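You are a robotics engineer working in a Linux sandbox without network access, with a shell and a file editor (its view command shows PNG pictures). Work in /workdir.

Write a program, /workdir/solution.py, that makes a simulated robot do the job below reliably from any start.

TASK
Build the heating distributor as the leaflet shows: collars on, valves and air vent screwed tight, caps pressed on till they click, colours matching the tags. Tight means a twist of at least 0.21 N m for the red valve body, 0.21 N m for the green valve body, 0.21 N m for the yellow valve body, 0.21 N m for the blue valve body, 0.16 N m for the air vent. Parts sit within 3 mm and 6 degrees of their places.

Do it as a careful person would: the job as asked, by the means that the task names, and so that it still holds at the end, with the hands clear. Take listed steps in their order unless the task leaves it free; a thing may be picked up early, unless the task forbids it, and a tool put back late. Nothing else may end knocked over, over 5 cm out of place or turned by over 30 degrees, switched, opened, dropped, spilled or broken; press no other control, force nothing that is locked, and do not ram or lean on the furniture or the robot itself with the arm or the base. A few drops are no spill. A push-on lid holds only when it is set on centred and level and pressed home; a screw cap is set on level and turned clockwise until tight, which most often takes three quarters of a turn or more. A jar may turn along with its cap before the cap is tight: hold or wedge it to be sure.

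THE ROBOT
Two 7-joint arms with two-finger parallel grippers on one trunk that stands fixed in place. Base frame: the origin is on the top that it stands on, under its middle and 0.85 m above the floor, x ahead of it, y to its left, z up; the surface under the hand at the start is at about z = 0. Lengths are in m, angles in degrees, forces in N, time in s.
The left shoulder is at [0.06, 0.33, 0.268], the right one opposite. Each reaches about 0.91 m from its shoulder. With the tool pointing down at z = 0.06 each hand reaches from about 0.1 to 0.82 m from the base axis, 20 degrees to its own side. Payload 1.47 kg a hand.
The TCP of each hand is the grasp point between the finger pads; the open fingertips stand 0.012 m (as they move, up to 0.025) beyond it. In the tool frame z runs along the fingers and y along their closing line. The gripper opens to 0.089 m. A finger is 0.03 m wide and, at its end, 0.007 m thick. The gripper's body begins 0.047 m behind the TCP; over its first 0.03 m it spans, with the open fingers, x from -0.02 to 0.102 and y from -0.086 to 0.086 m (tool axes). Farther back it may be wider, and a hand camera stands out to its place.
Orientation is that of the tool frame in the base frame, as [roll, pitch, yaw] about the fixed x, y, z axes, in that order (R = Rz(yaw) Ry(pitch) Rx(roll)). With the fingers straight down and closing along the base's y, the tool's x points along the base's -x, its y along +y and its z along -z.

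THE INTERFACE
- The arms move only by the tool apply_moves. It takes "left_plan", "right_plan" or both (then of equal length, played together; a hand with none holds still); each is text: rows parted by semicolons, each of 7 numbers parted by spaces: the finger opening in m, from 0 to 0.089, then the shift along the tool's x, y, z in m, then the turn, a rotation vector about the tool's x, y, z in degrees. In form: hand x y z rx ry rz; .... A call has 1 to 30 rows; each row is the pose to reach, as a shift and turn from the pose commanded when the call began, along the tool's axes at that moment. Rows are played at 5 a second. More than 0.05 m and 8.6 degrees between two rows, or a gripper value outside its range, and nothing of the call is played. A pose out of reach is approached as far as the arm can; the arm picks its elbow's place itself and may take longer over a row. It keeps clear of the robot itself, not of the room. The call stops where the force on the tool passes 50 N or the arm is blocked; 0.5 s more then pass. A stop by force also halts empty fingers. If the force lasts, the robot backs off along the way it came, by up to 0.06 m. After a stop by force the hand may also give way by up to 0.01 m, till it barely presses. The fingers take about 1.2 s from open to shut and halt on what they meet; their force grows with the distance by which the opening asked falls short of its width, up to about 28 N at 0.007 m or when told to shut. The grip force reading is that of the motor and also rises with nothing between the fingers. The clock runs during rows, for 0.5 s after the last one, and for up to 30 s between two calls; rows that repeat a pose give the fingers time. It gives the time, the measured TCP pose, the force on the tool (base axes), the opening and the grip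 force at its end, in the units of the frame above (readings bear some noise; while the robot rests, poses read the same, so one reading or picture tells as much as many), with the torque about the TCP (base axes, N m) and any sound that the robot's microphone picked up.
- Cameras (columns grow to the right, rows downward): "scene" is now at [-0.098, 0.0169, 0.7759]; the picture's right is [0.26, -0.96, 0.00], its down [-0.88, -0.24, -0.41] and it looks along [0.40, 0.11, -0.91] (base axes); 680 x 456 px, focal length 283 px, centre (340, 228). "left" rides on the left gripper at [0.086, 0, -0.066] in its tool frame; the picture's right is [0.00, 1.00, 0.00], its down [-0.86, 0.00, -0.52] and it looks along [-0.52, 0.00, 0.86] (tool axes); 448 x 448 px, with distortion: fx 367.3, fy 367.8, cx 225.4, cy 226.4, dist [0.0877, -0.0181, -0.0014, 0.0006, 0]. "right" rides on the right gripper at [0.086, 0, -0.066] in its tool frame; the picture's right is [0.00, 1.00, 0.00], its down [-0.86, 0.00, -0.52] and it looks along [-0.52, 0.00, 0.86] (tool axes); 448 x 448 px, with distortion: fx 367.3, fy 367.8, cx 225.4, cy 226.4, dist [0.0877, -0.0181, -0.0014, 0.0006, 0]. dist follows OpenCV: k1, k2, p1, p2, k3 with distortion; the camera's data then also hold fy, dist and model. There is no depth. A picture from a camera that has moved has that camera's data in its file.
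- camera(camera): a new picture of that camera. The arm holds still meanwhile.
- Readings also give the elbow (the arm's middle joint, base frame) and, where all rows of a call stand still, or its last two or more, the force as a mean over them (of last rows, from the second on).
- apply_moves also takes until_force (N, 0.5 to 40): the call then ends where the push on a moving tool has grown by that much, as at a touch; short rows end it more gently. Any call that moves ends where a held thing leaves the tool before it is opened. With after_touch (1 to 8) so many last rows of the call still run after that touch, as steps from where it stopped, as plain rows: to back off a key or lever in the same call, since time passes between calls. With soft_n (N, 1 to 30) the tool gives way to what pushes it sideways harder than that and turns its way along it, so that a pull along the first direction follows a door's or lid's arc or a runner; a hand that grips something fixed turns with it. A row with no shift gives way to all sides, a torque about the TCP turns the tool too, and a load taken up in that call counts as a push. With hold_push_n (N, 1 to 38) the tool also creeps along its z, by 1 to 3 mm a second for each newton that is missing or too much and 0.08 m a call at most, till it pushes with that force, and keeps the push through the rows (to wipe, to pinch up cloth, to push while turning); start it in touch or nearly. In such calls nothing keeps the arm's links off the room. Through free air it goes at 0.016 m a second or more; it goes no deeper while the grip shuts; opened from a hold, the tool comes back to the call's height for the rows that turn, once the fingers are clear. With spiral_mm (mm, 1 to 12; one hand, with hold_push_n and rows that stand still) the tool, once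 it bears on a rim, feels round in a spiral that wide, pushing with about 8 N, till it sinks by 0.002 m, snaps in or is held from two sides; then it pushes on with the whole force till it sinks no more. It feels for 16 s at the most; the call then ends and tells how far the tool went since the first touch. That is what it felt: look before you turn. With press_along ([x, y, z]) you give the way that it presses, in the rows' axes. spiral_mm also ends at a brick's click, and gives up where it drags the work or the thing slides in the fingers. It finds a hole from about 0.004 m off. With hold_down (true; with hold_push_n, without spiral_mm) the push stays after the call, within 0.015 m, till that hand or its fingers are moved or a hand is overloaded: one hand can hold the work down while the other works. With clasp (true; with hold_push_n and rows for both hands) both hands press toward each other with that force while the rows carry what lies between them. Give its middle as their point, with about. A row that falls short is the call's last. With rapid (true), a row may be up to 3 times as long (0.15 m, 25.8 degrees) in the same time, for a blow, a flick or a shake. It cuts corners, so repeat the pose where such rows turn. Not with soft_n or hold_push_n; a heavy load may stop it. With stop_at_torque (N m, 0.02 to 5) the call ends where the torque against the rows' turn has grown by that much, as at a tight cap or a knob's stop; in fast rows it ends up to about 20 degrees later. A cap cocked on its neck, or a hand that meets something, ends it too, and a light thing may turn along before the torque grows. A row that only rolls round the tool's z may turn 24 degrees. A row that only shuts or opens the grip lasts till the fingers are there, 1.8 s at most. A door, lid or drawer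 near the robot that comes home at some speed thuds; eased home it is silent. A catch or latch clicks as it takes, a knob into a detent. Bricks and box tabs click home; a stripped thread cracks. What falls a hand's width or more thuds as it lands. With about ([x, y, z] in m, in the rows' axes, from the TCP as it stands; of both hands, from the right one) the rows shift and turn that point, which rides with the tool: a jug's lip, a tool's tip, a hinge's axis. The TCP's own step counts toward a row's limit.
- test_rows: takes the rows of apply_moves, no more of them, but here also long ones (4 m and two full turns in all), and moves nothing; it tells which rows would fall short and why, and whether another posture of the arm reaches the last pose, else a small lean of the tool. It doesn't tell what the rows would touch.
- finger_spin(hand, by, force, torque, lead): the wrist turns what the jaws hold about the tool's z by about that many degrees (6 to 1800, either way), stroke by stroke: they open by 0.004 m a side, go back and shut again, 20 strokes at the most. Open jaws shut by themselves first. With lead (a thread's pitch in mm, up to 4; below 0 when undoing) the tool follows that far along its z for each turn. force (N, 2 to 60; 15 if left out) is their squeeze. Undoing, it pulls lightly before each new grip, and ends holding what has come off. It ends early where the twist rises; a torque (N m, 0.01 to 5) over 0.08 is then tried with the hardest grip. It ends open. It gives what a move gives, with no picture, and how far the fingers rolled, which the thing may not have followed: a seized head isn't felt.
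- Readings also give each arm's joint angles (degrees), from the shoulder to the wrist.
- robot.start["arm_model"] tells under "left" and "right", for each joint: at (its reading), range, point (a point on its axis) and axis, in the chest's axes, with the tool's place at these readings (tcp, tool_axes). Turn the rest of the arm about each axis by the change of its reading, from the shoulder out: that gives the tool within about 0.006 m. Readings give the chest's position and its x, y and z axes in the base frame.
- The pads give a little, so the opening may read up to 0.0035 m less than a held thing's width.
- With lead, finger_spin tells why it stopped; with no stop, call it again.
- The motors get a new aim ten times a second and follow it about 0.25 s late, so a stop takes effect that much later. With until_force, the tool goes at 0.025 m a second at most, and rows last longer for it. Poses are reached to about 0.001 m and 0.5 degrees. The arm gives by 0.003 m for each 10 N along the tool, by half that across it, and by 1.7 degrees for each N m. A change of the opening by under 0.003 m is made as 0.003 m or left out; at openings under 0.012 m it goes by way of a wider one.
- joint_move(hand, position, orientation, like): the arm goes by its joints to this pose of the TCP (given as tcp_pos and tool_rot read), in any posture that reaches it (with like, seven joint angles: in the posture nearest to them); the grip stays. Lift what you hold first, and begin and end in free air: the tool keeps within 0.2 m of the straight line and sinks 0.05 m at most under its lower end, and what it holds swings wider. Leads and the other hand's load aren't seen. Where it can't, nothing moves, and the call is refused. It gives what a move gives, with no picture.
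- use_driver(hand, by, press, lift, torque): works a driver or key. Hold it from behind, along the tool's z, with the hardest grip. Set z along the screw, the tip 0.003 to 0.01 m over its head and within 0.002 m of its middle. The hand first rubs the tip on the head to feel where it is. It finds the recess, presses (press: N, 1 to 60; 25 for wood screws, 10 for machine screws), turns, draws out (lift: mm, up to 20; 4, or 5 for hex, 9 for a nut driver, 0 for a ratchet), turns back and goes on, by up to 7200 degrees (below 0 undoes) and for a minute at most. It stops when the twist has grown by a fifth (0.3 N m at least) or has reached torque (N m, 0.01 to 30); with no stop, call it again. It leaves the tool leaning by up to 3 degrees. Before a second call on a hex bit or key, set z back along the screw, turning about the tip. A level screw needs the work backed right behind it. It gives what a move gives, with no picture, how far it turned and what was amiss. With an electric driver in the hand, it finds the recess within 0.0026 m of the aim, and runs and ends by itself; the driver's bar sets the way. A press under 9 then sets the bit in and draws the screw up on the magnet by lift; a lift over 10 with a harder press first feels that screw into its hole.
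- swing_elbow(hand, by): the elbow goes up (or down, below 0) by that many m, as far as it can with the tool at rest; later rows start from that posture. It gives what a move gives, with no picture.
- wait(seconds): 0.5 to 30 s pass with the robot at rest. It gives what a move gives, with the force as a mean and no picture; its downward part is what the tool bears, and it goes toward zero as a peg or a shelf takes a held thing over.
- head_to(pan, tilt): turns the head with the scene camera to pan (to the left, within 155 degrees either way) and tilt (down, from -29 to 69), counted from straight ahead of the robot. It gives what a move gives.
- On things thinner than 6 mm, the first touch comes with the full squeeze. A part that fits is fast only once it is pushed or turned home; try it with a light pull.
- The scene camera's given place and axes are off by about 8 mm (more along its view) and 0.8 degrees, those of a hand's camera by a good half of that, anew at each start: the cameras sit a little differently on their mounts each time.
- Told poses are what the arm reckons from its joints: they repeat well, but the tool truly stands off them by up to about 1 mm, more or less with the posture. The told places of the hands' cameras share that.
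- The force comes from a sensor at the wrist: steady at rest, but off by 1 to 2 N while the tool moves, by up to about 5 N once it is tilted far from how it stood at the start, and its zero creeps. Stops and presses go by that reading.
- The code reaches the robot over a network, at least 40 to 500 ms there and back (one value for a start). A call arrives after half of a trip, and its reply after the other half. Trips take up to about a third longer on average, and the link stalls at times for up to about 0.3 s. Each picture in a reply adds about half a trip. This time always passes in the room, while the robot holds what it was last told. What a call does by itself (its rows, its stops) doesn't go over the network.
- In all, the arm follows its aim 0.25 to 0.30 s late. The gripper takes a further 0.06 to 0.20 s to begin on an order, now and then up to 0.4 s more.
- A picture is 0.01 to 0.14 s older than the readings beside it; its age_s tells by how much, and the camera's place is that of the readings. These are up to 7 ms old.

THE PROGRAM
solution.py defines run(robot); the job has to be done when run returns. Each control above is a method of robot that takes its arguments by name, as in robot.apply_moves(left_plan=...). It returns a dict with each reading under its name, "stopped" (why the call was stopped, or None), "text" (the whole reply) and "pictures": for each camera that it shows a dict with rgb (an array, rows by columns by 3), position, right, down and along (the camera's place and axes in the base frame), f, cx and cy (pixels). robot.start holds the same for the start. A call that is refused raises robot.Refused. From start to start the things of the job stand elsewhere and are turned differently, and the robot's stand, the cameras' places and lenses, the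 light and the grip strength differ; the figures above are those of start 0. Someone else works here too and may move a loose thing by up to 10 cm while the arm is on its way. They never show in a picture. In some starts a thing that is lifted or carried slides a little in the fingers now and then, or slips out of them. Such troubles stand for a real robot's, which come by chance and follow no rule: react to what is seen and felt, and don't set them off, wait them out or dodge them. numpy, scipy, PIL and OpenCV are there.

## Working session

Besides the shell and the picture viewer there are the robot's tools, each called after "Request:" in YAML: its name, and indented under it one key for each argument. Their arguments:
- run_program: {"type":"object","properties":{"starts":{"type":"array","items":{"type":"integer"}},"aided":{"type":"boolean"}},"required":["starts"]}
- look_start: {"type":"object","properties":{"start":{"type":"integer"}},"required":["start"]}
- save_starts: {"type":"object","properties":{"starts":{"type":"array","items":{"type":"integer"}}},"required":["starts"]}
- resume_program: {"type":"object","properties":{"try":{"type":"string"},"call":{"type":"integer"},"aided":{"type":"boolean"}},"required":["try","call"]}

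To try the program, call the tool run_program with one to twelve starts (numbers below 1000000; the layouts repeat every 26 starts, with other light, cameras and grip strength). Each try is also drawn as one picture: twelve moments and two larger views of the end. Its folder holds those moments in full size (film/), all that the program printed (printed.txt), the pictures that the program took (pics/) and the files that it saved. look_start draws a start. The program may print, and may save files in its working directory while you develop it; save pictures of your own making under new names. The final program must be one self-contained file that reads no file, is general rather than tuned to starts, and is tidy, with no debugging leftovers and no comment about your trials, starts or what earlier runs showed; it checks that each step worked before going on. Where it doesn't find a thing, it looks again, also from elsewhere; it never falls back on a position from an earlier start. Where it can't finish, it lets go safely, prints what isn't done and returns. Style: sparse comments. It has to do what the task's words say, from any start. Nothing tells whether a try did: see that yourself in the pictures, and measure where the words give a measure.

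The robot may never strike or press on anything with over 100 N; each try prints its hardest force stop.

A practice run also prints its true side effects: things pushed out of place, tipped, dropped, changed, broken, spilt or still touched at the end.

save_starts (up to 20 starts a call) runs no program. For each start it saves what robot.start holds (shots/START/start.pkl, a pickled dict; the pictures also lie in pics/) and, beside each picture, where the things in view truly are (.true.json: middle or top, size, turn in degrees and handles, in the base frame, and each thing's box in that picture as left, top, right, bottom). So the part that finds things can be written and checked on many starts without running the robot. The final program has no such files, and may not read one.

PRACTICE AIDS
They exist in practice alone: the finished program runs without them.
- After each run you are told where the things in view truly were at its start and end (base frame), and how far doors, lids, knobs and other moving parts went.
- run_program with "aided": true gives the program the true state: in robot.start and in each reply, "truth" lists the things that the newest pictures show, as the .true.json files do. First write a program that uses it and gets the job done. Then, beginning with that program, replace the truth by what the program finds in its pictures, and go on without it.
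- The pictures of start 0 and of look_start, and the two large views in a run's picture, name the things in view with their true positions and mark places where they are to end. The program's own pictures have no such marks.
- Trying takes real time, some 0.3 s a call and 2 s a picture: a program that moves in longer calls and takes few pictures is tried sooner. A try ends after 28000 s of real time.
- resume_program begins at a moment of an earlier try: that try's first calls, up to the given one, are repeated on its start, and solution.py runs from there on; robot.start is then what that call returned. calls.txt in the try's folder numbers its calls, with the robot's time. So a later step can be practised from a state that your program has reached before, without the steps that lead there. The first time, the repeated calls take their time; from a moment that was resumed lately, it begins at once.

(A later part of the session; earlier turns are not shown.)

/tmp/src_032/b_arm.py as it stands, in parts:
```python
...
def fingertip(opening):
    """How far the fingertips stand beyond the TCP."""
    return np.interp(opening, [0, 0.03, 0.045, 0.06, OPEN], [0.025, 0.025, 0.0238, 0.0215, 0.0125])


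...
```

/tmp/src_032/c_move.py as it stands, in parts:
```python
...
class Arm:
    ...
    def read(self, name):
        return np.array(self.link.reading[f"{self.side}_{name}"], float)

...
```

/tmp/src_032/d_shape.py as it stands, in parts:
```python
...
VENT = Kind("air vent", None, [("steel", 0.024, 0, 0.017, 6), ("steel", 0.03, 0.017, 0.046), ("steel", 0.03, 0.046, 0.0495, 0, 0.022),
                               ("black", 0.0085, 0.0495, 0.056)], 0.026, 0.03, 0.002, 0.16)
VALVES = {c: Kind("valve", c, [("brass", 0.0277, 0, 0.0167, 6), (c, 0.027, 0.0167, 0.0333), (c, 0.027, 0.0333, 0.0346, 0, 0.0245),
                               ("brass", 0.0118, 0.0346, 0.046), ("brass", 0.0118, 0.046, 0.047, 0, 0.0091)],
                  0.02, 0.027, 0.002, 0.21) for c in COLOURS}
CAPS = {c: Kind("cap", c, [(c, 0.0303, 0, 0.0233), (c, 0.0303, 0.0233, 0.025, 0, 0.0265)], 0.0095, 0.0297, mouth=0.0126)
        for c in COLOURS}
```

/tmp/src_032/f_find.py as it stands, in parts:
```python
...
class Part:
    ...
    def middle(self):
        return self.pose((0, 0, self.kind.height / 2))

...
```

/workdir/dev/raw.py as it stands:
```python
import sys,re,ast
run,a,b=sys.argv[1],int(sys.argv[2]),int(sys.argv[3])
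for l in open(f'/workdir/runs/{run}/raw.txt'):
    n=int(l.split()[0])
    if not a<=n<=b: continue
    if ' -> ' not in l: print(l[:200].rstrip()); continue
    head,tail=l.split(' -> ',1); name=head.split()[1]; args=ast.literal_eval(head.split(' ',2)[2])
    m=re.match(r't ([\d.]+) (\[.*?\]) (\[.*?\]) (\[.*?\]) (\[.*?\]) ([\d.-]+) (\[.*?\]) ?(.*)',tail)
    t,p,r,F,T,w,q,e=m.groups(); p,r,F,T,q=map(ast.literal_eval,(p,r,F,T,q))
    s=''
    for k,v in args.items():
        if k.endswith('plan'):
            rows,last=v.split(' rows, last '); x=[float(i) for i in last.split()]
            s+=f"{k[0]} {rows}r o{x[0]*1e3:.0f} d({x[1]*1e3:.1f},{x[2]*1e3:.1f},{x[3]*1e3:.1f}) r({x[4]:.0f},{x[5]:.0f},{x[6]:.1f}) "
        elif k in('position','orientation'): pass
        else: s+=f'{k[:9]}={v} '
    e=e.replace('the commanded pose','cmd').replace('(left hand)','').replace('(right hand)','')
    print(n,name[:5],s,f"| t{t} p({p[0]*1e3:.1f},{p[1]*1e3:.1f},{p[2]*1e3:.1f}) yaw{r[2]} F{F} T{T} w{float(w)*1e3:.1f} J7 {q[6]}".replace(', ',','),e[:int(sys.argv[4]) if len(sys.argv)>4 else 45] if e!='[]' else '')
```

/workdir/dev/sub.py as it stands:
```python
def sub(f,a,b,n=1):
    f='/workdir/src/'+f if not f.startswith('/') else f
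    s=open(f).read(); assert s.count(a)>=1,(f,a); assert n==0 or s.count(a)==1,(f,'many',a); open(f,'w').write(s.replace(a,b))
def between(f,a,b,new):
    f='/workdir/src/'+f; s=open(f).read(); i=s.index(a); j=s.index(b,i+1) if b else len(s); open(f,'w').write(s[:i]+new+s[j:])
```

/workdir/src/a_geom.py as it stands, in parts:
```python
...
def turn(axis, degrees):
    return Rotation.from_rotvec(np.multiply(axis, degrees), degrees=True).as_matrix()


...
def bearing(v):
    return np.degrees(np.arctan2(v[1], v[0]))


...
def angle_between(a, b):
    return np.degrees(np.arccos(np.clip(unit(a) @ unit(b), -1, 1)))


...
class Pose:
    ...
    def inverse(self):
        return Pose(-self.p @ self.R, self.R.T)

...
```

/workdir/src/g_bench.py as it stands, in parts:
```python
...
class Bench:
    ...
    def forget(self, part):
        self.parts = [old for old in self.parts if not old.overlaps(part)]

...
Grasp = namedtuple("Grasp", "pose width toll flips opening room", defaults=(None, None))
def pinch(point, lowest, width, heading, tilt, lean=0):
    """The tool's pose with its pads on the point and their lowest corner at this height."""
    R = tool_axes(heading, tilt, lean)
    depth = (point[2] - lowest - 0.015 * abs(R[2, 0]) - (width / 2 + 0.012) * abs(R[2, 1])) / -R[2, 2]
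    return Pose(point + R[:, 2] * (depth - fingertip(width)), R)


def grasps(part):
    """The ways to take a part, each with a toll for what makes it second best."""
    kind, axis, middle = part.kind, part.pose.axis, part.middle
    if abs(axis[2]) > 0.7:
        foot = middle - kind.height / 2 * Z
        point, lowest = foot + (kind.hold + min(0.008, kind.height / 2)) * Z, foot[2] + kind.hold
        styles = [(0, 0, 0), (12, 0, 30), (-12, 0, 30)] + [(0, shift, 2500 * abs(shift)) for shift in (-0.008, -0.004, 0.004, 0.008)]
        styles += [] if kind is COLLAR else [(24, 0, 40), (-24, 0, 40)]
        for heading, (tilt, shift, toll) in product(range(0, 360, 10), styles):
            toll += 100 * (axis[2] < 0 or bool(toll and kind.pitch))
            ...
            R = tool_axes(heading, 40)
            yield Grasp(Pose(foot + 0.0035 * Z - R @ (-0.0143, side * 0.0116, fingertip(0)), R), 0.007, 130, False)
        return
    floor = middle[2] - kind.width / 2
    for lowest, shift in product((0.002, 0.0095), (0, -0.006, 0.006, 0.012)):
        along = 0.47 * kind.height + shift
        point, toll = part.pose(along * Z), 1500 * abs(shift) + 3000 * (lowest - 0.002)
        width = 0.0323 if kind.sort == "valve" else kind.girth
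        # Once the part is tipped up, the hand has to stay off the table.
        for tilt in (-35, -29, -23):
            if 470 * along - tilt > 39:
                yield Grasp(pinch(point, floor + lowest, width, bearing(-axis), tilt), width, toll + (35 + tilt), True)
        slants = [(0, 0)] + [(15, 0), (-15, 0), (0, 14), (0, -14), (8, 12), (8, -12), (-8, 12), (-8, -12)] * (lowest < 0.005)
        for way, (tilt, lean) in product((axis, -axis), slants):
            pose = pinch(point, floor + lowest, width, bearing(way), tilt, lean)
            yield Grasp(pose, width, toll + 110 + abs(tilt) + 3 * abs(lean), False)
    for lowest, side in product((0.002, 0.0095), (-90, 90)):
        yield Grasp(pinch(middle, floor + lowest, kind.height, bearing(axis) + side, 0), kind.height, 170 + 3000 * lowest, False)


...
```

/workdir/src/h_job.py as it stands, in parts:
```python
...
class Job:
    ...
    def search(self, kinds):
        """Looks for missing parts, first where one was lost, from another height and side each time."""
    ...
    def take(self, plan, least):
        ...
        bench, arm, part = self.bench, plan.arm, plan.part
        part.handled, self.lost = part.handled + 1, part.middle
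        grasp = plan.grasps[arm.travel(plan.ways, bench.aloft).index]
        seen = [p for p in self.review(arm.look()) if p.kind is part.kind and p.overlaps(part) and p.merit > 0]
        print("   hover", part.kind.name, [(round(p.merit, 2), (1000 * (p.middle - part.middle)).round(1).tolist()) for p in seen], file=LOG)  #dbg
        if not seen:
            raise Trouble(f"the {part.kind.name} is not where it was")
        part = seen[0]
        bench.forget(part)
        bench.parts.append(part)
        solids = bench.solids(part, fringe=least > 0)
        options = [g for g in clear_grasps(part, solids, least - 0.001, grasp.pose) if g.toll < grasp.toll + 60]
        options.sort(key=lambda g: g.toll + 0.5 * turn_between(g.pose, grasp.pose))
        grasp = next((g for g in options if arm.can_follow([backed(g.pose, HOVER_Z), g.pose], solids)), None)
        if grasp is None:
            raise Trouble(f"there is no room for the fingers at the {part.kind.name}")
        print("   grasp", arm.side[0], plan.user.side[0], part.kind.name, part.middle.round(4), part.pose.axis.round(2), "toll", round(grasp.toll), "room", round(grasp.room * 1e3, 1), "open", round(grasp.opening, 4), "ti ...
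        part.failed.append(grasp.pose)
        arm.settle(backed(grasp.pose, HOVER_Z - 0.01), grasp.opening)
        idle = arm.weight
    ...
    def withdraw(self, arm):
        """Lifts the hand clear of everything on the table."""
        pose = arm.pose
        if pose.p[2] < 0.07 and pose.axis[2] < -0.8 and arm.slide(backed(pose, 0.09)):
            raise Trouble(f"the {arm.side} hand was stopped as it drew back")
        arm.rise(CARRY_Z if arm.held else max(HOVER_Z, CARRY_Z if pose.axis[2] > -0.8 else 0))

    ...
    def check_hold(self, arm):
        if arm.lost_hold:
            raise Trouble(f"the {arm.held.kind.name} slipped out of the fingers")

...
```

```bash
cd /workdir && python3 dev/raw.py 032_start50 166 191 200 | cut -c1-250; echo; python3 dev/raw.py 032_start50 290 299 200 | cut -c1-250; echo; python3 dev/raw.py 032_start50 324 331 200 | cut -c1-250; echo;  python3 dev/raw.py 032_start50 364 373 400 | cut -c1-520; grep HEARD runs/032_start50/log.txt
```

```text
166 joint hand=left  | t347.3 p(340.7,274.0,175.2) yaw-82.6 F[0.2,0.3,-0.1] T[-0.05,0.04,-0.01] w40.3 J7 -73.0 
167 camer camera=left  | t347.3 p(340.7,274.0,175.2) yaw-82.6 F[0.2,0.3,-0.1] T[-0.05,0.04,-0.01] w40.3 J7 -73.0 
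168 apply l 8r o46 d(114.0,-0.6,10.2) r(-0,-35,0.0)  | t351.5 p(356.3,160.3,165.4) yaw-82.5 F[0.1,1.1,-0.8] T[-0.09,0.03,0.02] w46.2 J7 -28.8 
169 apply l 1r o46 d(-0.2,0.2,0.5) r(-0,-0,0.1)  | t352.4 p(355.3,161.4,164.4) yaw-82.9 F[0.2,1.0,0.0] T[-0.12,0.02,0.02] w46.2 J7 -28.9 
170 apply l 1r o46 d(0.0,-0.4,-0.5) r(0,0,-0.3)  | t353.4 p(356.3,161.6,165.3) yaw-82.5 F[0.2,1.5,-0.8] T[-0.12,0.05,0.03] w46.2 J7 -29.0 
171 apply l 17r o46 d(0.1,0.5,149.6) r(0,0,0.0) until_for=5  | t361.6 p(344.9,245.8,42.3) yaw-82.5 F[0.2,1.0,-0.4] T[-0.09,0.04,0.02] w46.2 J7 -22.1 
172 apply l 1r o0 d(0.0,0.0,0.0) r(0,0,0.0)  | t363.5 p(346.2,243.7,45.3) yaw-82.4 F[0.7,-1.1,6.7] T[-0.03,0.07,0.04] w0.0 J7 -22.2 
173 apply l 1r o12 d(0.0,0.0,0.0) r(0,0,0.0)  | t365.3 p(346.0,243.7,45.4) yaw-82.4 F[0.2,1.2,-0.6] T[-0.09,0.04,0.02] w11.8 J7 -22.3 
174 apply l 3r o12 d(-0.0,-0.0,-54.3) r(0,0,0.0)  | t366.6 p(348.6,215.3,86.7) yaw-82.5 F[0.3,1.4,-1.1] T[-0.09,0.05,0.03] w11.8 J7 -25.9 
175 apply l 4r o12 d(-50.4,-0.5,-72.5) r(0,0,0.0)  | t368.2 p(348.8,214.6,175.3) yaw-82.5 F[0.4,1.5,-0.2] T[-0.17,0.04,0.03] w11.8 J7 -36.5 
176 joint hand=left  | t371.6 p(334.2,349.8,199.6) yaw47.4 F[0.5,0.1,0.4] T[-0.02,0.05,0.0] w11.8 J7 28.4 
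177 joint hand=left  | t373.8 p(296.8,516.8,174.8) yaw174.3 F[0.8,0.6,0.1] T[-0.08,0.13,-0.01] w11.8 J7 93.9 
178 camer camera=left  | t373.8 p(296.8,516.8,174.8) yaw174.3 F[0.8,0.6,0.1] T[-0.08,0.13,-0.01] w11.8 J7 93.9 
179 apply l 7r o46 d(101.4,-1.1,9.8) r(-0,-35,-0.5)  | t377.7 p(195.4,525.5,165.0) yaw174.3 F[0.4,0.7,-0.7] T[-0.1,0.02,-0.07] w45.9 J7 58.3 
180 apply l 17r o46 d(-0.1,0.0,149.9) r(0,0,0.0) until_for=5  | t386.2 p(281.5,518.0,43.4) yaw174.3 F[0.3,1.1,-0.5] T[-0.15,0.0,-0.11] w45.9 J7 40.9 
181 apply l 1r o0 d(0.0,0.0,0.0) r(0,0,0.0)  | t387.8 p(281.3,517.9,43.1) yaw174.3 F[0.4,1.4,-0.3] T[-0.16,0.02,-0.11] w26.3 J7 40.8 
182 apply l 2r o0 d(0.0,0.0,-12.0) r(0,0,0.0)  | t389.0 p(274.2,518.4,52.1) yaw174.3 F[0.1,0.5,-1.6] T[-0.07,-0.04,-0.05] w26.3 J7 44.6 
183 apply l 3r o0 d(0.0,0.0,-46.2) r(0,0,0.0)  | t390.3 p(247.7,520.3,89.7) yaw174.6 F[0.6,0.9,-1.5] T[-0.12,0.03,-0.08] w26.3 J7 57.4 
184 apply l 5r o0 d(-60.4,0.0,-86.3) r(0,0,0.0)  | t392.1 p(247.4,520.2,195.5) yaw174.6 F[0.4,0.8,-1.6] T[-0.1,0.0,-0.08] w26.3 J7 77.1 
185 joint hand=left  | t394.7 p(247.5,520.6,360.8) yaw174.6 F[0.5,0.6,-1.6] T[-0.08,0.01,-0.06] w26.3 J7 92.1 
186 joint hand=left  | t400.2 p(284.5,427.0,360.0) yaw-65.4 F[0.8,-0.5,-0.8] T[0.06,0.09,-0.06] w25.9 J7 -141.9 
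187 joint hand=left  | t401.6 p(284.5,427.2,204.5) yaw-65.2 F[1.2,-0.6,-0.9] T[0.04,0.12,-0.1] w25.9 J7 -154.5 
188 apply l 6r o0 d(-115.7,0.1,80.9) r(0,0,0.0) until_for=6  | t408.2 p(284.8,426.5,64.5) yaw-65.2 F[0.7,-1.0,-1.4] T[0.03,0.04,-0.03] w25.5 J7 -158.7 
189 apply l 14r o0 d(-21.8,0.1,14.5) r(0,0,0.0) until_for=4  | t409.5 p(284.6,427.9,58.8) yaw-65.3 F[0.8,-0.4,-0.2] T[-0.01,0.07,-0.07] w0.0 J7 -158.6 ['stopped in row 4 : the held thing left the tool; cmd is now the measured one']
190 apply l 1r o12 d(0.0,0.0,0.0) r(0,0,0.0)  | t410.8 p(284.6,427.7,58.7) yaw-65.2 F[1.1,-0.4,-0.4] T[-0.03,0.09,-0.11] w11.8 J7 -158.6 
191 apply l 6r o12 d(111.9,0.0,-77.8) r(0,0,0.0)  | t412.9 p(284.3,427.4,195.2) yaw-65.3 F[0.7,-1.0,-0.2] T[0.06,0.06,-0.03] w11.8 J7 -154.5 

290 joint hand=left  | t644.6 p(295.2,478.6,175.5) yaw-100.2 F[0.7,0.0,0.2] T[0.0,0.11,0.0] w40.0 J7 -149.0 
291 camer camera=left  | t644.6 p(295.2,478.6,175.5) yaw-100.2 F[0.7,0.0,0.2] T[0.0,0.11,0.0] w40.0 J7 -149.0 
292 apply l 1r o41 d(-0.9,1.1,10.5) r(0,0,-0.2)  | t647.8 p(294.3,479.9,164.6) yaw-99.7 F[0.6,0.2,0.5] T[-0.03,0.08,-0.01] w40.0 J7 -149.3 
293 apply l 16r o41 d(-0.2,0.8,115.6) r(0,0,0.0) until_for=5  | t654.6 p(293.8,479.5,48.7) yaw-99.6 F[0.7,0.4,0.6] T[-0.05,0.1,-0.01] w40.0 J7 -148.0 
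294 apply l 1r o0 d(0.0,0.0,0.0) r(0,0,0.0)  | t656.1 p(293.8,479.5,48.8) yaw-99.6 F[0.7,0.6,0.9] T[-0.02,0.09,0.0] w26.6 J7 -148.1 
295 apply l 2r o0 d(0.0,-0.0,-12.0) r(0,0,0.0)  | t657.3 p(293.7,479.6,61.2) yaw-99.6 F[-0.5,0.5,2.5] T[-0.03,0.15,0.0] w26.3 J7 -148.5 
296 apply l 2r o0 d(0.0,0.0,-28.8) r(0,0,0.0)  | t658.5 p(293.5,479.3,89.9) yaw-99.6 F[1.0,0.4,-0.1] T[-0.05,0.14,-0.01] w11.5 J7 -148.9 
297 apply l 5r o0 d(0.4,-0.7,-105.1) r(0,0,0.0)  | t660.2 p(293.8,479.5,194.9) yaw-99.7 F[1.0,0.2,-0.5] T[-0.03,0.15,-0.01] w11.5 J7 -149.5 
298 joint hand=left  | t662.0 p(328.2,275.1,199.1) yaw-108.2 F[0.3,0.3,-0.4] T[-0.04,0.04,-0.01] w11.5 J7 -122.8 
299 joint hand=left  | t663.7 p(213.8,105.7,194.7) yaw-116.8 F[1.0,0.7,-0.6] T[-0.09,0.15,-0.01] w11.5 J7 -90.5 

324 joint hand=left  | t716.5 p(341.7,274.0,175.3) yaw-82.7 F[0.8,0.2,-0.3] T[-0.02,0.12,0.0] w11.5 J7 -58.7 
325 camer camera=left  | t716.5 p(341.7,274.0,175.3) yaw-82.7 F[0.8,0.2,-0.3] T[-0.02,0.12,0.0] w11.5 J7 -58.7 
326 apply l 8r o46 d(109.0,-0.7,9.9) r(-0,-35,-0.3)  | t720.8 p(356.6,165.8,165.1) yaw-82.6 F[0.6,1.2,0.2] T[-0.16,0.06,0.06] w45.9 J7 -30.0 
327 apply l 17r o46 d(-1.0,0.3,149.9) r(0,0,0.0) until_for=5  | t729.8 p(344.1,250.7,43.2) yaw-82.6 F[0.3,1.3,0.1] T[-0.15,0.03,0.04] w45.9 J7 -25.9 
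328 apply l 1r o0 d(0.0,0.0,0.0) r(0,0,0.0)  | t731.7 p(344.7,249.8,44.8) yaw-82.6 F[0.3,0.5,0.7] T[-0.07,0.05,0.03] w0.0 J7 -26.0 ['stopped in row 1 : the held thing left the tool; cmd is now the measured one']
329 apply l 1r o12 d(0.0,0.0,0.0) r(0,0,0.0)  | t733.0 p(344.7,249.8,44.7) yaw-82.6 F[0.2,0.8,0.0] T[-0.09,0.03,0.02] w11.8 J7 -26.0 
330 apply l 3r o12 d(0.0,-0.0,-55.1) r(0,0,0.0)  | t734.4 p(348.2,218.0,90.0) yaw-82.6 F[0.4,1.2,-0.5] T[-0.09,0.06,0.04] w11.8 J7 -28.1 
331 apply l 4r o12 d(-48.4,0.1,-69.9) r(0,0,0.0)  | t735.9 p(347.9,218.5,175.0) yaw-82.6 F[0.3,0.7,-0.4] T[-0.04,0.04,0.02] w11.8 J7 -33.9 

364 joint hand=left  | t828.1 p(295.9,403.4,174.7) yaw129.7 F[0.8,0.4,0.7] T[-0.06,0.13,-0.01] w46.2 J7 145.3 
365 camer camera=left  | t828.1 p(295.9,403.4,174.7) yaw129.7 F[0.8,0.4,0.7] T[-0.06,0.13,-0.01] w46.2 J7 145.3 
366 apply l 1r o41 d(1.3,0.3,9.7) r(0,0,-0.3)  | t831.2 p(295.4,404.6,165.2) yaw130.2 F[0.6,-0.3,0.8] T[0.06,0.1,-0.01] w40.3 J7 145.4 
367 apply l 16r o41 d(0.0,-0.0,116.7) r(0,0,0.0) until_for=5  | t838.0 p(295.5,404.7,47.9) yaw130.2 F[0.4,0.3,0.8] T[-0.04,0.06,-0.01] w40.3 J7 148.9 
368 apply l 1r o0 d(0.0,0.0,0.0) r(0,0,0.0)  | t839.6 p(295.5,404.8,48.4) yaw130.2 F[0.5,0.5,1.7] T[-0.06,0.05,0.0] w26.6 J7 148.9 
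369 apply l 2r o0 d(0.0,0.0,-12.0) r(0,0,0.0)  | t840.7 p(294.7,404.4,60.0) yaw130.2 F[0.8,0.4,-0.3] T[-0.06,0.12,-0.01] w26.6 J7 148.6 
370 apply l 2r o0 d(-0.0,0.0,-30.0) r(0,0,0.0)  | t841.9 p(296.0,405.4,91.3) yaw130.2 F[1.0,0.3,0.4] T[-0.04,0.16,-0.01] w24.4 J7 146.8 
371 apply l 5r o0 d(0.0,0.2,-103.7) r(0,0,0.0)  | t842.6 p(295.6,404.9,95.6) yaw130.2 F[0.6,-0.1,0.8] T[0.01,0.1,-0.01] w0.0 J7 146.7 ['stopped in row 1 : the held thing left the tool; cmd is now the measured one']
372 apply l 1r o12 d(0.0,0.0,0.0) r(0,0,0.0)  | t843.9 p(295.7,404.8,95.7) yaw130.2 F[0.9,0.1,0.6] T[-0.01,0.15,-0.01] w11.8 J7 146.6 
373 apply l 4r o12 d(0.0,0.0,-79.3) r(0,0,0.0)  | t845.5 p(295.5,404.8,174.9) yaw130.2 F[0.2,-0.2,0.3] T[0.04,0.04,-0.01] w11.8 J7 145.0 
   HEARD ['heard: snap'] call 612
   HEARD ['heard: snap'] call 633
   HEARD ['heard: snap'] call 657
   HEARD ['heard: snap'] call 678
```

```bash
cd /workdir && python3 - <<'EOF'
exec(open('/workdir/dev/sub.py').read())
sub('h_job.py','''        bench.forget(part)
        self.withdraw(arm)
        return grasp''','''        bench.forget(part)
        self.withdraw(arm)
        self.check_hold(arm)
        return grasp''')
EOF
sed -n 1,62p runs/032_start47/log.txt | cut -c1-330; echo; grep -n -B4 -A6 TROUBLE runs/032_start48/log.txt | head -40 | cut -c1-220;  grep -n -B4 -A6 TROUBLE runs/032_start45/log.txt | head -40 | cut -c1-220
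```

```text
survey 0.74 [ 0.275 -0.042  0.   ] 73.0 [array([ 0.283, -0.409,  0.   ]), array([0.28, 0.31, 0.  ])]
calib left [ 6.1 -2.2 -0.5 -2.5 -0.6  4.6  0.3 -0.2  0. ] [0.79, 0.74, 0.71, 0.77]
calib right [ 0.8  0.4 -0.   7.5  0.5 -0.2  0.1 -0.1  0.2] [0.76, 0.7, 0.66, 0.73]
tags ['red', 'green', 'yellow', 'blue'] 1.73
parts [('green valve', [0.338, 0.4, 0.018], 0.6), ('blue cap', [0.314, -0.277, 0.017], 0.54), ('collar', [0.225, 0.428, 0.009], 0.51), ('red valve', [0.324, 0.27, 0.028], 0.42), ('yellow valve', [0.325, 0.204, 0.028], 0.42), ('air vent', [0.327, -0.45, 0.019], 0.41), ('collar', [0.265, 0.309, 0.009], 0.4), ('blue valve', [0.344,
t 65.0 call 40 [0, 0, 0, 0, 0, 0, 0, 0, 0, 0, 0, 0, 0]
   hover collar [(0.61, [-1.3, -3.2, 0.0])]
   grasp l l collar [0.2633 0.3058 0.009 ] [0. 0. 1.] toll 20 room 7.0 open 0.045 tilt 0 False
   lift 0.1
   held collar [(0.79, [-0.3, -0.4, 0.1, -0.3, 0.0]), (0.8, [-0.8, -0.4, 0.6, -1.0, 0.0])] 
   bar [0.74 0.32 0.32] moved [-0.6 -0.6]
   set_on collar x -0.095 aim [0. 0.] at [-0.5 -0.7 65.7] touched True stud [ 0.2508 -0.1272  0.    ]
   bar [0.75 0.33 0.35] moved [-0.4 -0.2]
   inspect collar edge 0.84 paint 0.99 dz -0.5
t 115.5 call 59 [2, 0, 0, 0, 0, 0, 0, 0, 0, 0, 0, 0, 0]
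   hover collar [(0.62, [0.1, -0.0, 0.0])]
TROUBLE there is no room for the fingers at the collar call 62
t 122.3 call 62 [2, 0, 0, 0, 0, 0, 0, 0, 0, 0, 0, 0, 0]
   hover collar [(0.62, [2.1, -0.3, 0.0])]
   grasp l l collar [0.2704 0.1774 0.009 ] [0. 0. 1.] toll 36 room 3.1 open 0.045 tilt 0 False
   lift 0.3
   held collar [(0.77, [0.1, -0.9, 0.3, -0.1, -0.0]), (0.78, [-0.9, -0.8, 1.3, -0.9, -0.0])] 
   bar [0.83 0.72 0.4 ] moved [0.  0.3]
   set_on collar x -0.037 aim [0. 0.] at [ 0.1 -0.7 65.8] touched True stud [ 0.2678 -0.0722  0.    ]
   bar [0.78 0.63 0.44] moved [ 0.3 -0.2]
   inspect collar edge 0.8 paint 1.0 dz -0.2
t 157.6 call 79 [2, 2, 0, 0, 0, 0, 0, 0, 0, 0, 0, 0, 0]
   hover collar [(0.53, [-1.1, 1.3, 0.0])]
   grasp l l collar [0.2244 0.4288 0.009 ] [0. 0. 1.] toll 130 room 7.0 open 0.021 tilt 40 False
   lift -0.3
   put 0 left at [0.17  0.075 0.005] tool z [-0.41 -0.49 -0.77] cost 43
      down 0.0
t 199.2 call 94 [2, 2, 0, 0, 0, 0, 0, 0, 0, 0, 0, 0, 0]
   bar [0.71 0.39 0.31] moved [-1.2  0.1]
   hover collar [(0.72, [-0.2, -1.0, 0.0])]
   grasp l l collar [0.171  0.0739 0.005 ] [-0. -0.  1.] toll 0 room 7.0 open 0.045 tilt 0 False
   lift 0.1
   held collar [(0.71, [1.0, -0.5, 0.3, -0.0, -0.0]), (0.72, [-0.6, -0.4, 2.0, -1.3, -0.0])] 
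   bar [0.81 0.59 0.55] moved [1.  0.2]
   set_on collar x 0.021 aim [0. 0.] at [-0.4 -0.4 65.7] touched True stud [ 0.2849 -0.0166  0.    ]
   bar [0.76 0.59 0.49] moved [-0.  -0.4]
   inspect collar edge 0.78 paint 0.99 dz -0.8
t 232.5 call 112 [2, 2, 2, 0, 0, 0, 0, 0, 0, 0, 0, 0, 0]
   hover collar [(0.61, [-3.1, 5.2, 0.0])]
TROUBLE there is no room for the fingers at the collar call 115
t 237.0 call 115 [2, 2, 2, 0, 0, 0, 0, 0, 0, 0, 0, 0, 0]
   hover collar [(0.64, [-0.4, 0.1, 0.0])]
   grasp l l collar [0.2145 0.2574 0.009 ] [0. 0. 1.] toll 130 room 7.0 open 0.021 tilt 40 False
TROUBLE the collar was not gripped call 120
t 258.2 call 122 [2, 2, 2, 0, 0, 0, 0, 0, 0, 0, 0, 0, 0]
   hover collar []
TROUBLE the collar is not where it was call 125
t 265.3 call 125 [2, 2, 2, 0, 0, 0, 0, 0, 0, 0, 0, 0, 0]
   hover collar [(0.59, [0.6, 0.2, 0.0])]
   grasp l l collar [0.254  0.2256 0.009 ] [0. 0. 1.] toll 0 room 7.0 open 0.045 tilt 0 False
   lift 0.3
   held collar [(0.71, [-1.6, -0.7, 0.0, 0.0, 0.0]), (0.72, [-3.4, -0.5, 1.8, -1.4, 0.0])] 
   bar [0.82 0.45 0.6 ] moved [-0.1  0.4]
   set_on collar x 0.079 aim [0. 0.] at [ 0.2 -0.1 66.1] touched True stud [0.302  0.0386 0.    ]
   bar [0.8  0.5  0.49] moved [-0.1 -0.1]
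   inspect collar edge 0.77 paint 0.99 dz 0.7
t 300.4 call 142 [2, 2, 2, 2, 0, 0, 0, 0, 0, 0, 0, 0, 0]

36-      down 1.1
37-t 235.9 call 107 [2, 2, 0, 0, 0, 0, 0, 0, 0, 0, 0, 0, 0]
38-   hover collar [(0.63, [0.1, -0.0, 0.0])]
39-   grasp l l collar [0.2707 0.1885 0.0061] [-0. -0.  1.] toll 0 room 7.0 open 0.045 tilt 0 False
40:TROUBLE the collar was not gripped call 113
41-t 255.6 call 116 [2, 2, 0, 0, 0, 0, 0, 0, 0, 0, 0, 0, 0]
42-   hover collar []
43:TROUBLE the collar is not where it was call 118
44-t 258.7 call 118 [2, 2, 0, 0, 0, 0, 0, 0, 0, 0, 0, 0, 0]
45-   hover collar [(0.57, [-0.7, -0.0, 0.0])]
46-   grasp l l collar [0.209  0.2012 0.005 ] [0. 0. 1.] toll 39 room 4.7 open 0.041 tilt 12 False
47-   lift 0.3
48-   held collar [(0.76, [-0.2, -0.8, -0.0, 0.0, 0.0]), (0.76, [-0.2, -0.8, 0.1, -0.0, 0.0])] 
49-   bar [0.8  0.53 0.45] moved [-0.1 -0.1]
--
148-   lift 0.2
149-   put 0 right at [ 0.22  -0.062  0.012] tool z [-0.2  -0.   -0.98] cost 14
150-      down -0.2
151-t 876.4 call 443 [2, 2, 2, 2, 2, 2, 2, 2, 0, 0, 0, 0, 0]
152:TROUBLE the fingers can't get at the air vent call 446
153-t 881.0 call 446 [2, 2, 2, 2, 2, 2, 2, 2, 0, 0, 0, 0, 0]
154-   search [ 0.26 -0.31  0.  ] [('air vent', [0.232, -0.37, 0.019], [-0.2, -1.0, 0.0], 0.7)] call 448
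155-t 884.5 call 448 [2, 2, 2, 2, 2, 2, 2, 2, 0, 0, 0, 0, 0]
156:TROUBLE the fingers can't get at the air vent call 450
157-t 890.8 call 450 [2, 2, 2, 2, 2, 2, 2, 2, 0, 0, 0, 0, 0]
158-   search [ 0.26 -0.31  0.  ] [('air vent', [0.233, -0.37, 0.019], [-0.2, -1.0, 0.0], 0.66)] call 452
159-t 892.7 call 452 [2, 2, 2, 2, 2, 2, 2, 2, 0, 0, 0, 0, 0]
160:TROUBLE the fingers can't get at the air vent call 454
161-t 897.4 call 454 [2, 2, 2, 2, 2, 2, 2, 2, 0, 0, 0, 0, 0]
162-   search [ 0.26 -0.31  0.  ] [('air vent', [0.233, -0.369, 0.019], [-0.2, -1.0, 0.0], 0.56)] call 456
163-t 902.7 call 456 [2, 2, 2, 2, 2, 2, 2, 2, 0, 0, 0, 0, 0]
164:TROUBLE the fingers can't get at the air vent call 457
165-t 905.5 call 457 [2, 2, 2, 2, 2, 2, 2, 2, 0, 0, 0, 0, 0]
166-   search [ 0.26 -0.31  0.  ] [('air vent', [0.233, -0.369, 0.019], [-0.2, -1.0, 0.0], -0.01)] call 459
167-   search [ 0.27 -0.24  0.  ] [] call 461
168-   search [ 0.27 -0.42  0.  ] [('air vent', [0.234, -0.369, 0.019], [-0.2, -1.0, 0.0], 0.58)] call 463
169-t 913.0 call 463 [2, 2, 2, 2, 2, 2, 2, 2, 0, 0, 0, 0, 0]
170:TROUBLE the fingers can't get at the air vent call 464
171-t 916.1 call 464 [2, 2, 2, 2, 2, 2, 2, 2, 0, 0, 0, 0, 0]
172-   search [ 0.26 -0.31  0.  ] [('air vent', [0.232, -0.369, 0.019], [-0.2, -1.0, 0.0], 0.69)] call 466
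97-   inspect green valve edge 0.77 paint 0.08 dz -0.6
98-t 628.2 call 281 [2, 2, 2, 2, 0, 2, 0, 2, 0, 0, 0, 0, 0]
99-   hover yellow valve [(0.73, [-0.8, -1.2, 0.0])]
100-   grasp l l yellow valve [0.3475 0.3854 0.0179] [ 0.05 -1.    0.  ] toll 50 room 4.7 open 0.0463 tilt 35 True
101:TROUBLE the yellow valve was not gripped call 286
102-t 651.9 call 289 [2, 2, 2, 2, 0, 2, 0, 2, 0, 0, 0, 0, 0]
103-   hover yellow valve [(0.71, [-1.8, 6.6, 0.0])]
104-   grasp l l yellow valve [0.3457 0.392  0.0179] [ 0.09 -1.    0.  ] toll 93 room 2.6 open 0.0463 tilt 35 True
105-   lift 0.7
106-   put 90 left at [0.27  0.579 0.028] tool z [-0.35  0.74 -0.57] cost 29
107-      down 1.9
```

```bash
cd /workdir && cat src/d_shape.py | sed -n 55,129p
```

```text
    def __init__(self, prisms, solid=None):
        self.prisms, self.solid = prisms, solid or prisms
        edges = [np.concatenate([getattr(p, name) for p in prisms]) for name in ("points", "steps", "faces", "soft")]
        # A seam where two pieces run into each other doesn't show.
        _, which, counts = np.unique(edges[0].round(6), axis=0, return_inverse=True, return_counts=True)
        self.points, self.steps, self.faces, self.soft = (values[counts[which.ravel()] == 1] for values in edges)

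    def outline(self, eye):
        """Points on the edges that show from the eye, and the stretch of edge each stands for."""
        front = np.einsum("nij,nj->ni", self.faces, eye - self.points) > 0
        shown = np.flatnonzero(front.any(1) & ~(self.soft & front.all(1)))
        for prism in self.solid:
            shown = shown[~prism.hides(self.points[shown], eye)]
        return self.points[shown], self.steps[shown]


def ring(paint, width, bore, height):
    inner = rod(paint, bore, 0, height)
    inner.faces = inner.faces * (-1, -1, 1)
    pieces = []
    for angle in range(0, 360, 30):
        foot = np.array([turn(Z, angle + a)[:, 0] * w / 2 for a, w in ((-17, width), (17, width), (17, bore), (-17, bore))])
        pieces.append(Prism(paint, 1.02 * foot, 1.02 * foot + height * Z))
    return Shape([rod(paint, width, 0, height), inner], pieces)


def tag_pose(x):
    return Pose((x, -0.0235, 0.0408), turn(X, 62))


def bar_prisms(tags):
    along = Pose((0, 0, TUBE_Z), turn(Y, 90))
    prisms = [rod("brass", 0.0352, -0.122, 0.146, along), rod("brass", 0.039, -0.14, -0.122, along, 6),
              rod("brass", 0.0275, -0.155, -0.14, along), rod("brass", 0.037, 0.146, 0.155, along, 6)]
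    for x, tag in zip(STUD_X, tags):
        up, out = Pose((x, 0, 0)), Pose((x, 0, TUBE_Z), turn(X, -90))
        prisms += [rod("brass", 0.031, TUBE_Z, BOSS_Z, up), rod("brass", 0.0182, BOSS_Z, STUD_Z, up, top=0.0166),
                   rod("brass", 0.0196, 0.012, 0.03, out, 6), rod("brass", 0.0134, 0.03, 0.0483, out),
                   slab(tag, (-0.0188, -0.012, -0.001), (0.0188, 0.012, 0), tag_pose(x))]
    up = Pose((VENT_X, 0, 0))
    prisms += [rod("brass", 0.022, TUBE_Z, 0.0653, up), rod("brass", 0.0105, 0.0653, VENT_STUD_Z, up)]
    for x in FEET_X:
        prisms += [rod("steel", 0.0385, x - 0.007, x + 0.007, along),
                   slab("steel", (x - 0.0105, -0.0645, 0), (x + 0.0105, 0.0645, 0.003))]
    return prisms


class Kind:
    """A sort of part. Its frame lies in the middle of its foot, with z along its axis.

    The fingers take it from the height hold upwards, where it is girth wide."""

    def __init__(self, sort, colour, pieces, hold, girth, pitch=0, tight=0, shape=None, mouth=0):
        self.sort, self.colour, self.pieces = sort, colour, pieces
        self.hold, self.girth, self.pitch, self.tight = hold, girth, pitch, tight
        self.name = f"{colour} {sort}" if colour else sort
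        self.height, self.width = max(piece[3] for piece in pieces), max(piece[1] for piece in pieces)
        self.shape = shape or Shape(self.prisms(Pose()))
        self.tip = Shape(self.shape.prisms[-2 if colour else -1:], self.shape.solid)
        self.mouth = Shape([rod(colour, mouth, -0.0001, 0)], self.shape.solid) if mouth else None
        self.end_for_end = Pose((0, 0, self.height), turn(Y, 180))

    def prisms(self, frame):
        return [rod(paint, width, z0, z1, frame, *more) for paint, width, z0, z1, *more in self.pieces]


COLLAR = Kind("collar", None, [("black", 0.0305, 0, 0.01)], 0.0015, 0.031, shape=ring("black", 0.0303, 0.0202, 0.0098))
VENT = Kind("air vent", None, [("steel", 0.024, 0, 0.017, 6), ("steel", 0.03, 0.017, 0.046), ("steel", 0.03, 0.046, 0.0495, 0, 0.022),
                               ("black", 0.0085, 0.0495, 0.056)], 0.026, 0.03, 0.002, 0.16)
VALVES = {c: Kind("valve", c, [("brass", 0.0277, 0, 0.0167, 6), (c, 0.027, 0.0167, 0.0333), (c, 0.027, 0.0333, 0.0346, 0, 0.0245),
                               ("brass", 0.0118, 0.0346, 0.046), ("brass", 0.0118, 0.046, 0.047, 0, 0.0091)],
                  0.02, 0.027, 0.002, 0.21) for c in COLOURS}
CAPS = {c: Kind("cap", c, [(c, 0.0303, 0, 0.0233), (c, 0.0303, 0.0233, 0.025, 0, 0.0265)], 0.0095, 0.0297, mouth=0.0126)
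        for c in COLOURS}
```

```bash
cd /workdir && cat > dev/graspstats.py <<'EOF'
"""outcome of lying grasps, with the part's middle in the tool's frame at the grip"""
import re,glob,sys,numpy as np
from scipy.spatial.transform import Rotation
rows=[]
for d in sorted(glob.glob('/workdir/runs/0[23]*_start*')):
    try: L=open(d+'/log.txt').read().splitlines(); R=open(d+'/raw.txt').read().splitlines()
    except Exception: continue
    call=0
    for i,l in enumerate(L):
        m=re.match(r't [\d.]+ call (\d+)',l)
        if m: call=int(m[1])
        m=re.match(r'\s+grasp \w \w (.*?) \[(.*?)\] \[(.*?)\] toll (\d+) room ([-\d.]+) open ([\d.]+) tilt (\d+) (\w+)',l)
        if not m: continue
        mid=np.array(m[2].split(),float); ax=np.array(m[3].split(),float)
        if abs(ax[2])>0.5: continue
        rest=[]
        for x in L[i+1:]:
            if x.startswith('t '): break
            rest.append(x)
        out=next((x[8:40] for x in rest if x.startswith('TROUBLE')),'ok')
        g=None
        for r in R:
            n=r.split(' ',1)[0]
            if n.isdigit() and call<int(n)<call+25 and 'apply_moves' in r and re.search(r"1 rows, last 0\.00000 0\.00000 0\.00000 0\.00000",r): g=r; break
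            if n.isdigit() and call<int(n)<call+25: prev=r
        if not g: continue
        v=[np.array(s.split(','),float) for s in re.findall(r'\[([-\d., ]+)\]',prev.split('->')[1])[:2]]
        w=float(re.search(r'\] ([\d.]+) \[',g.split('->')[1])[1])
        Rm=Rotation.from_euler('xyz',v[1],degrees=True).as_matrix()
        tip=0.0245
        corners=[v[0]+Rm@np.array([x,0,tip]) for x in (-0.015,0.015)]; c=min(corners,key=lambda c:c[2])
        rows.append((m[1].split()[-1],m[8],int(m[7]),round((c-mid)@ax*1e3),round((c[2]-mid[2])*1e3),round(w*1e3,1),out,d[-11:],call))
rows.sort(key=lambda r:r[:5])
from itertools import groupby
for k,g in groupby(rows,key=lambda r:(r[0],r[1],r[2],round(r[3]/3)*3,round(r[4]/4)*4)):
    g=list(g); print(k,len(g),'w',[x[5] for x in g][:8],[x[6:] for x in g if x[6]!='ok'])
EOF
python3 dev/graspstats.py | cut -c1-330
```

```text
('cap', 'False', 0, 0, -8) 1 w [24.8] []
('cap', 'False', 0, 15, -4) 1 w [29.6] []
('cap', 'True', 35, 9, -12) 1 w [29.6] []
('cap', 'True', 35, 15, -4) 1 w [29.6] []
('valve', 'False', 0, -24, -12) 1 w [31.8] []
('valve', 'False', 0, -24, -4) 1 w [32.3] []
('valve', 'False', 0, -21, -4) 1 w [32.0] []
('valve', 'False', 0, -18, -12) 2 w [32.1, 31.9] []
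('valve', 'False', 0, -18, -4) 1 w [32.5] []
('valve', 'False', 0, -15, -12) 5 w [32.0, 32.1, 31.9, 31.8, 32.0] []
('valve', 'False', 0, -15, -4) 2 w [32.0, 32.5] []
('valve', 'False', 0, -12, -12) 1 w [32.0] []
('valve', 'False', 0, -9, -12) 1 w [32.0] []
('valve', 'False', 0, 6, -12) 3 w [31.9, 31.9, 31.9] []
('valve', 'False', 0, 12, -12) 2 w [32.0, 32.0] []
('valve', 'False', 0, 12, -4) 1 w [31.9] []
('valve', 'False', 0, 15, -12) 4 w [32.0, 31.9, 32.0, 31.8] []
('valve', 'False', 0, 15, -4) 2 w [32.3, 32.3] []
('valve', 'False', 0, 18, -4) 1 w [32.3] []
('valve', 'False', 15, -12, -12) 1 w [32.0] []
('valve', 'True', 23, 24, -4) 2 w [25.1, 25.3] [('the yellow valve was not gripped', '022_start46', 327)]
('valve', 'True', 29, 9, -12) 8 w [32.4, 32.6, 32.4, 32.3, 30.4, 32.3, 32.6, 32.0] []
('valve', 'True', 29, 12, -4) 2 w [26.9, 26.7] []
('valve', 'True', 29, 15, -4) 2 w [26.7, 26.4] []
('valve', 'True', 35, 3, -12) 3 w [32.3, 32.5, 32.3] []
('valve', 'True', 35, 6, -4) 1 w [26.7] []
('valve', 'True', 35, 9, -12) 37 w [26.9, 26.9, 26.8, 26.9, 26.9, 32.5, 26.9, 32.0] [('the left hand was stopped as it ', '022_start26', 346)]
('valve', 'True', 35, 9, -8) 1 w [26.9] []
('valve', 'True', 35, 9, -12) 4 w [26.7, 26.7, 26.8, 27.2] []
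('valve', 'True', 35, 12, -4) 1 w [26.5] []
('valve', 'True', 35, 15, -4) 9 w [26.9, 26.7, 26.9, 26.4, 26.4, 26.8, 26.6, 26.4] [('the green valve slipped out of t', '032_start50', 175)]
('valve', 'True', 35, 21, -12) 1 w [27.2] []
('valve', 'True', 35, 21, -4) 1 w [25.2] []
('valve', 'True', 35, 24, -4) 1 w [0.0] [('the yellow valve was not gripped', '032_start45', 281)]
('valve', 'True', 35, 27, -4) 3 w [0.0, 0.0, 0.0] [('the green valve was not gripped ', '028_start31', 276), ('the yellow valve was not gripped', '032_start50', 161), ('the yellow valve was not gripped', '032_start50', 323)]
('vent', 'False', 0, -24, -4) 1 w [29.5] []
('vent', 'False', 0, -18, -12) 1 w [29.6] []
('vent', 'False', 0, -15, -12) 3 w [29.4, 30.1, 29.0] []
('vent', 'False', 0, 0, -16) 1 w [55.6] []
('vent', 'False', 0, 12, -12) 5 w [29.6, 29.7, 29.7, 29.5, 29.6] []
('vent', 'False', 0, 15, -12) 2 w [29.7, 29.7] []
('vent', 'False', 0, 24, -4) 1 w [30.0] []
('vent', 'False', 14, -15, -8) 1 w [29.6] [('something is in the way of the a', '033_start48', 0)]
('vent', 'False', 15, -15, -12) 1 w [29.3] []
('vent', 'False', 15, -12, -12) 2 w [29.7, 30.0] []
('vent', 'True', 23, 21, -12) 1 w [29.2] []
('vent', 'True', 29, 9, -12) 5 w [29.6, 29.7, 30.0, 30.0, 29.1] []
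('vent', 'True', 35, 6, -12) 6 w [29.6, 29.9, 29.7, 29.6, 30.0, 29.9] []
('vent', 'True', 35, 9, -16) 3 w [29.6, 30.0, 29.5] []
('vent', 'True', 35, 9, -12) 9 w [29.9, 29.5, 29.5, 29.5, 30.0, 29.7, 30.0, 30.0] []
('vent', 'True', 35, 12, -4) 1 w [30.1] []
```

```bash
cd /workdir && export OMP_NUM_THREADS=1 OPENBLAS_NUM_THREADS=1 && python3 - <<'EOF'
exec(open('/workdir/dev/sub.py').read())
sub('g_bench.py','''def grasps(part):
''','''def bite(pose, part):
    """How far the fingertips' edge reaches under the axis of a lying part, where that is at its full girth."""
    kind = part.kind
    edge = pose(np.outer(np.linspace(-0.015, 0.015, 31), X) + fingertip(kind.girth) * Z)
    shoulder = max(z1 for _, width, _, z1, *taper in kind.pieces if width >= kind.girth and not taper)
    return (part.middle[2] - edge[part.pose.inverse(edge)[:, 2] < shoulder, 2]).max(initial=0)


def grasps(part):
''')
sub('g_bench.py','''        # Once the part is tipped up, the hand has to stay off the table.
        for tilt in (-35, -29, -23):
            if 470 * along - tilt > 39:
                yield Grasp(pinch(point, floor + lowest, width, bearing(-axis), tilt), width, toll + (35 + tilt), True)
''','''        for tilt in (-35, -29, -23):
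            pose = pinch(point, floor + lowest, width, bearing(-axis), tilt)
            depth = bite(pose, part)
            # Once the part is tipped up, the hand has to stay off the table.
            if 470 * along - tilt > 39 and depth > 0.0005:
                yield Grasp(pose, width, toll + 35 + tilt + 12000 * max(0.003 - depth, 0), True)
''')
EOF
cat > /tmp/t22.py <<'EOF'
exec(open('/workdir/dev/lib.py').read())
for kind in (VALVES['red'],VENT,CAPS['red']):
    part=Part(kind,Pose((0.3,0,kind.width/2),turn(Y,90))@Pose((0,0,-kind.height/2)),0.5)
    print(kind.name)
    for g in grasps(part):
        c=min(g.pose([(x,0,fingertip(g.width)) for x in (-0.015,0.015)]),key=lambda c:c[2])
        if g.flips: print('  ',g.flips,round(g.toll),'tilt',round(angle_between(g.pose.axis,-Z)),'corner',((c-part.middle)*1e3).round(1),'bite',round(bite(g.pose,part)*1e3,1))
    print('   least bite of others',min(round(bite(g.pose,part)*1e3,1) for g in grasps(part) if not g.flips))
EOF
python3 /tmp/t22.py
```

```text
red valve
   True 0 tilt 35 corner [  8.6   0.  -11.9] bite 12.0
   True 6 tilt 29 corner [  9.2   0.  -11.8] bite 12.0
   True 9 tilt 35 corner [  2.6   0.  -11.8] bite 12.0
   True 9 tilt 35 corner [ 14.6   0.  -11.8] bite 8.6
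   True 15 tilt 29 corner [ 15.2   0.  -11.9] bite 8.6
   True 18 tilt 35 corner [ 20.6   0.  -11.8] bite 4.0
   True 24 tilt 29 corner [ 21.2   0.  -11.9] bite 5.7
   True 30 tilt 23 corner [ 21.9   0.  -11.8] bite 6.5
   True 39 tilt 35 corner [13.9  0.  -4.4] bite 1.6
   True 34 tilt 29 corner [13.3  0.  -4.3] bite 2.6
   True 32 tilt 35 corner [ 7.9  0.  -4.3] bite 4.5
   least bite of others 4.0
air vent
   True 0 tilt 35 corner [  7.5   0.  -13. ] bite 13.0
   True 6 tilt 29 corner [  8.3   0.  -13. ] bite 13.0
   True 9 tilt 35 corner [  1.5   0.  -13. ] bite 13.0
   True 9 tilt 35 corner [ 13.5   0.  -13. ] bite 13.0
   True 15 tilt 29 corner [ 14.3   0.  -13. ] bite 13.0
   True 18 tilt 35 corner [ 19.5   0.  -13. ] bite 11.9
   True 24 tilt 29 corner [ 20.3   0.  -13. ] bite 11.5
   True 30 tilt 23 corner [ 21.1   0.  -13. ] bite 11.4
   True 22 tilt 35 corner [12.8  0.  -5.5] bite 5.5
   True 28 tilt 29 corner [12.4  0.  -5.5] bite 5.5
   True 32 tilt 35 corner [ 6.8  0.  -5.5] bite 5.5
   True 32 tilt 35 corner [18.8  0.  -5.5] bite 4.9
   True 38 tilt 29 corner [18.4  0.  -5.5] bite 5.0
   True 63 tilt 29 corner [24.4  0.  -5.5] bite 1.6
   True 55 tilt 23 corner [24.3  0.  -5.5] bite 2.8
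   least bite of others 5.5
red cap
   True 0 tilt 35 corner [  8.4   0.  -13.2] bite 13.2
   True 9 tilt 35 corner [ 14.4   0.  -13.2] bite 10.3
   True 18 tilt 35 corner [ 20.4   0.  -13.2] bite 6.3
   True 24 tilt 29 corner [ 21.1   0.  -13.2] bite 7.3
   True 22 tilt 35 corner [13.6  0.  -5.7] bite 3.4
   least bite of others 5.5
```

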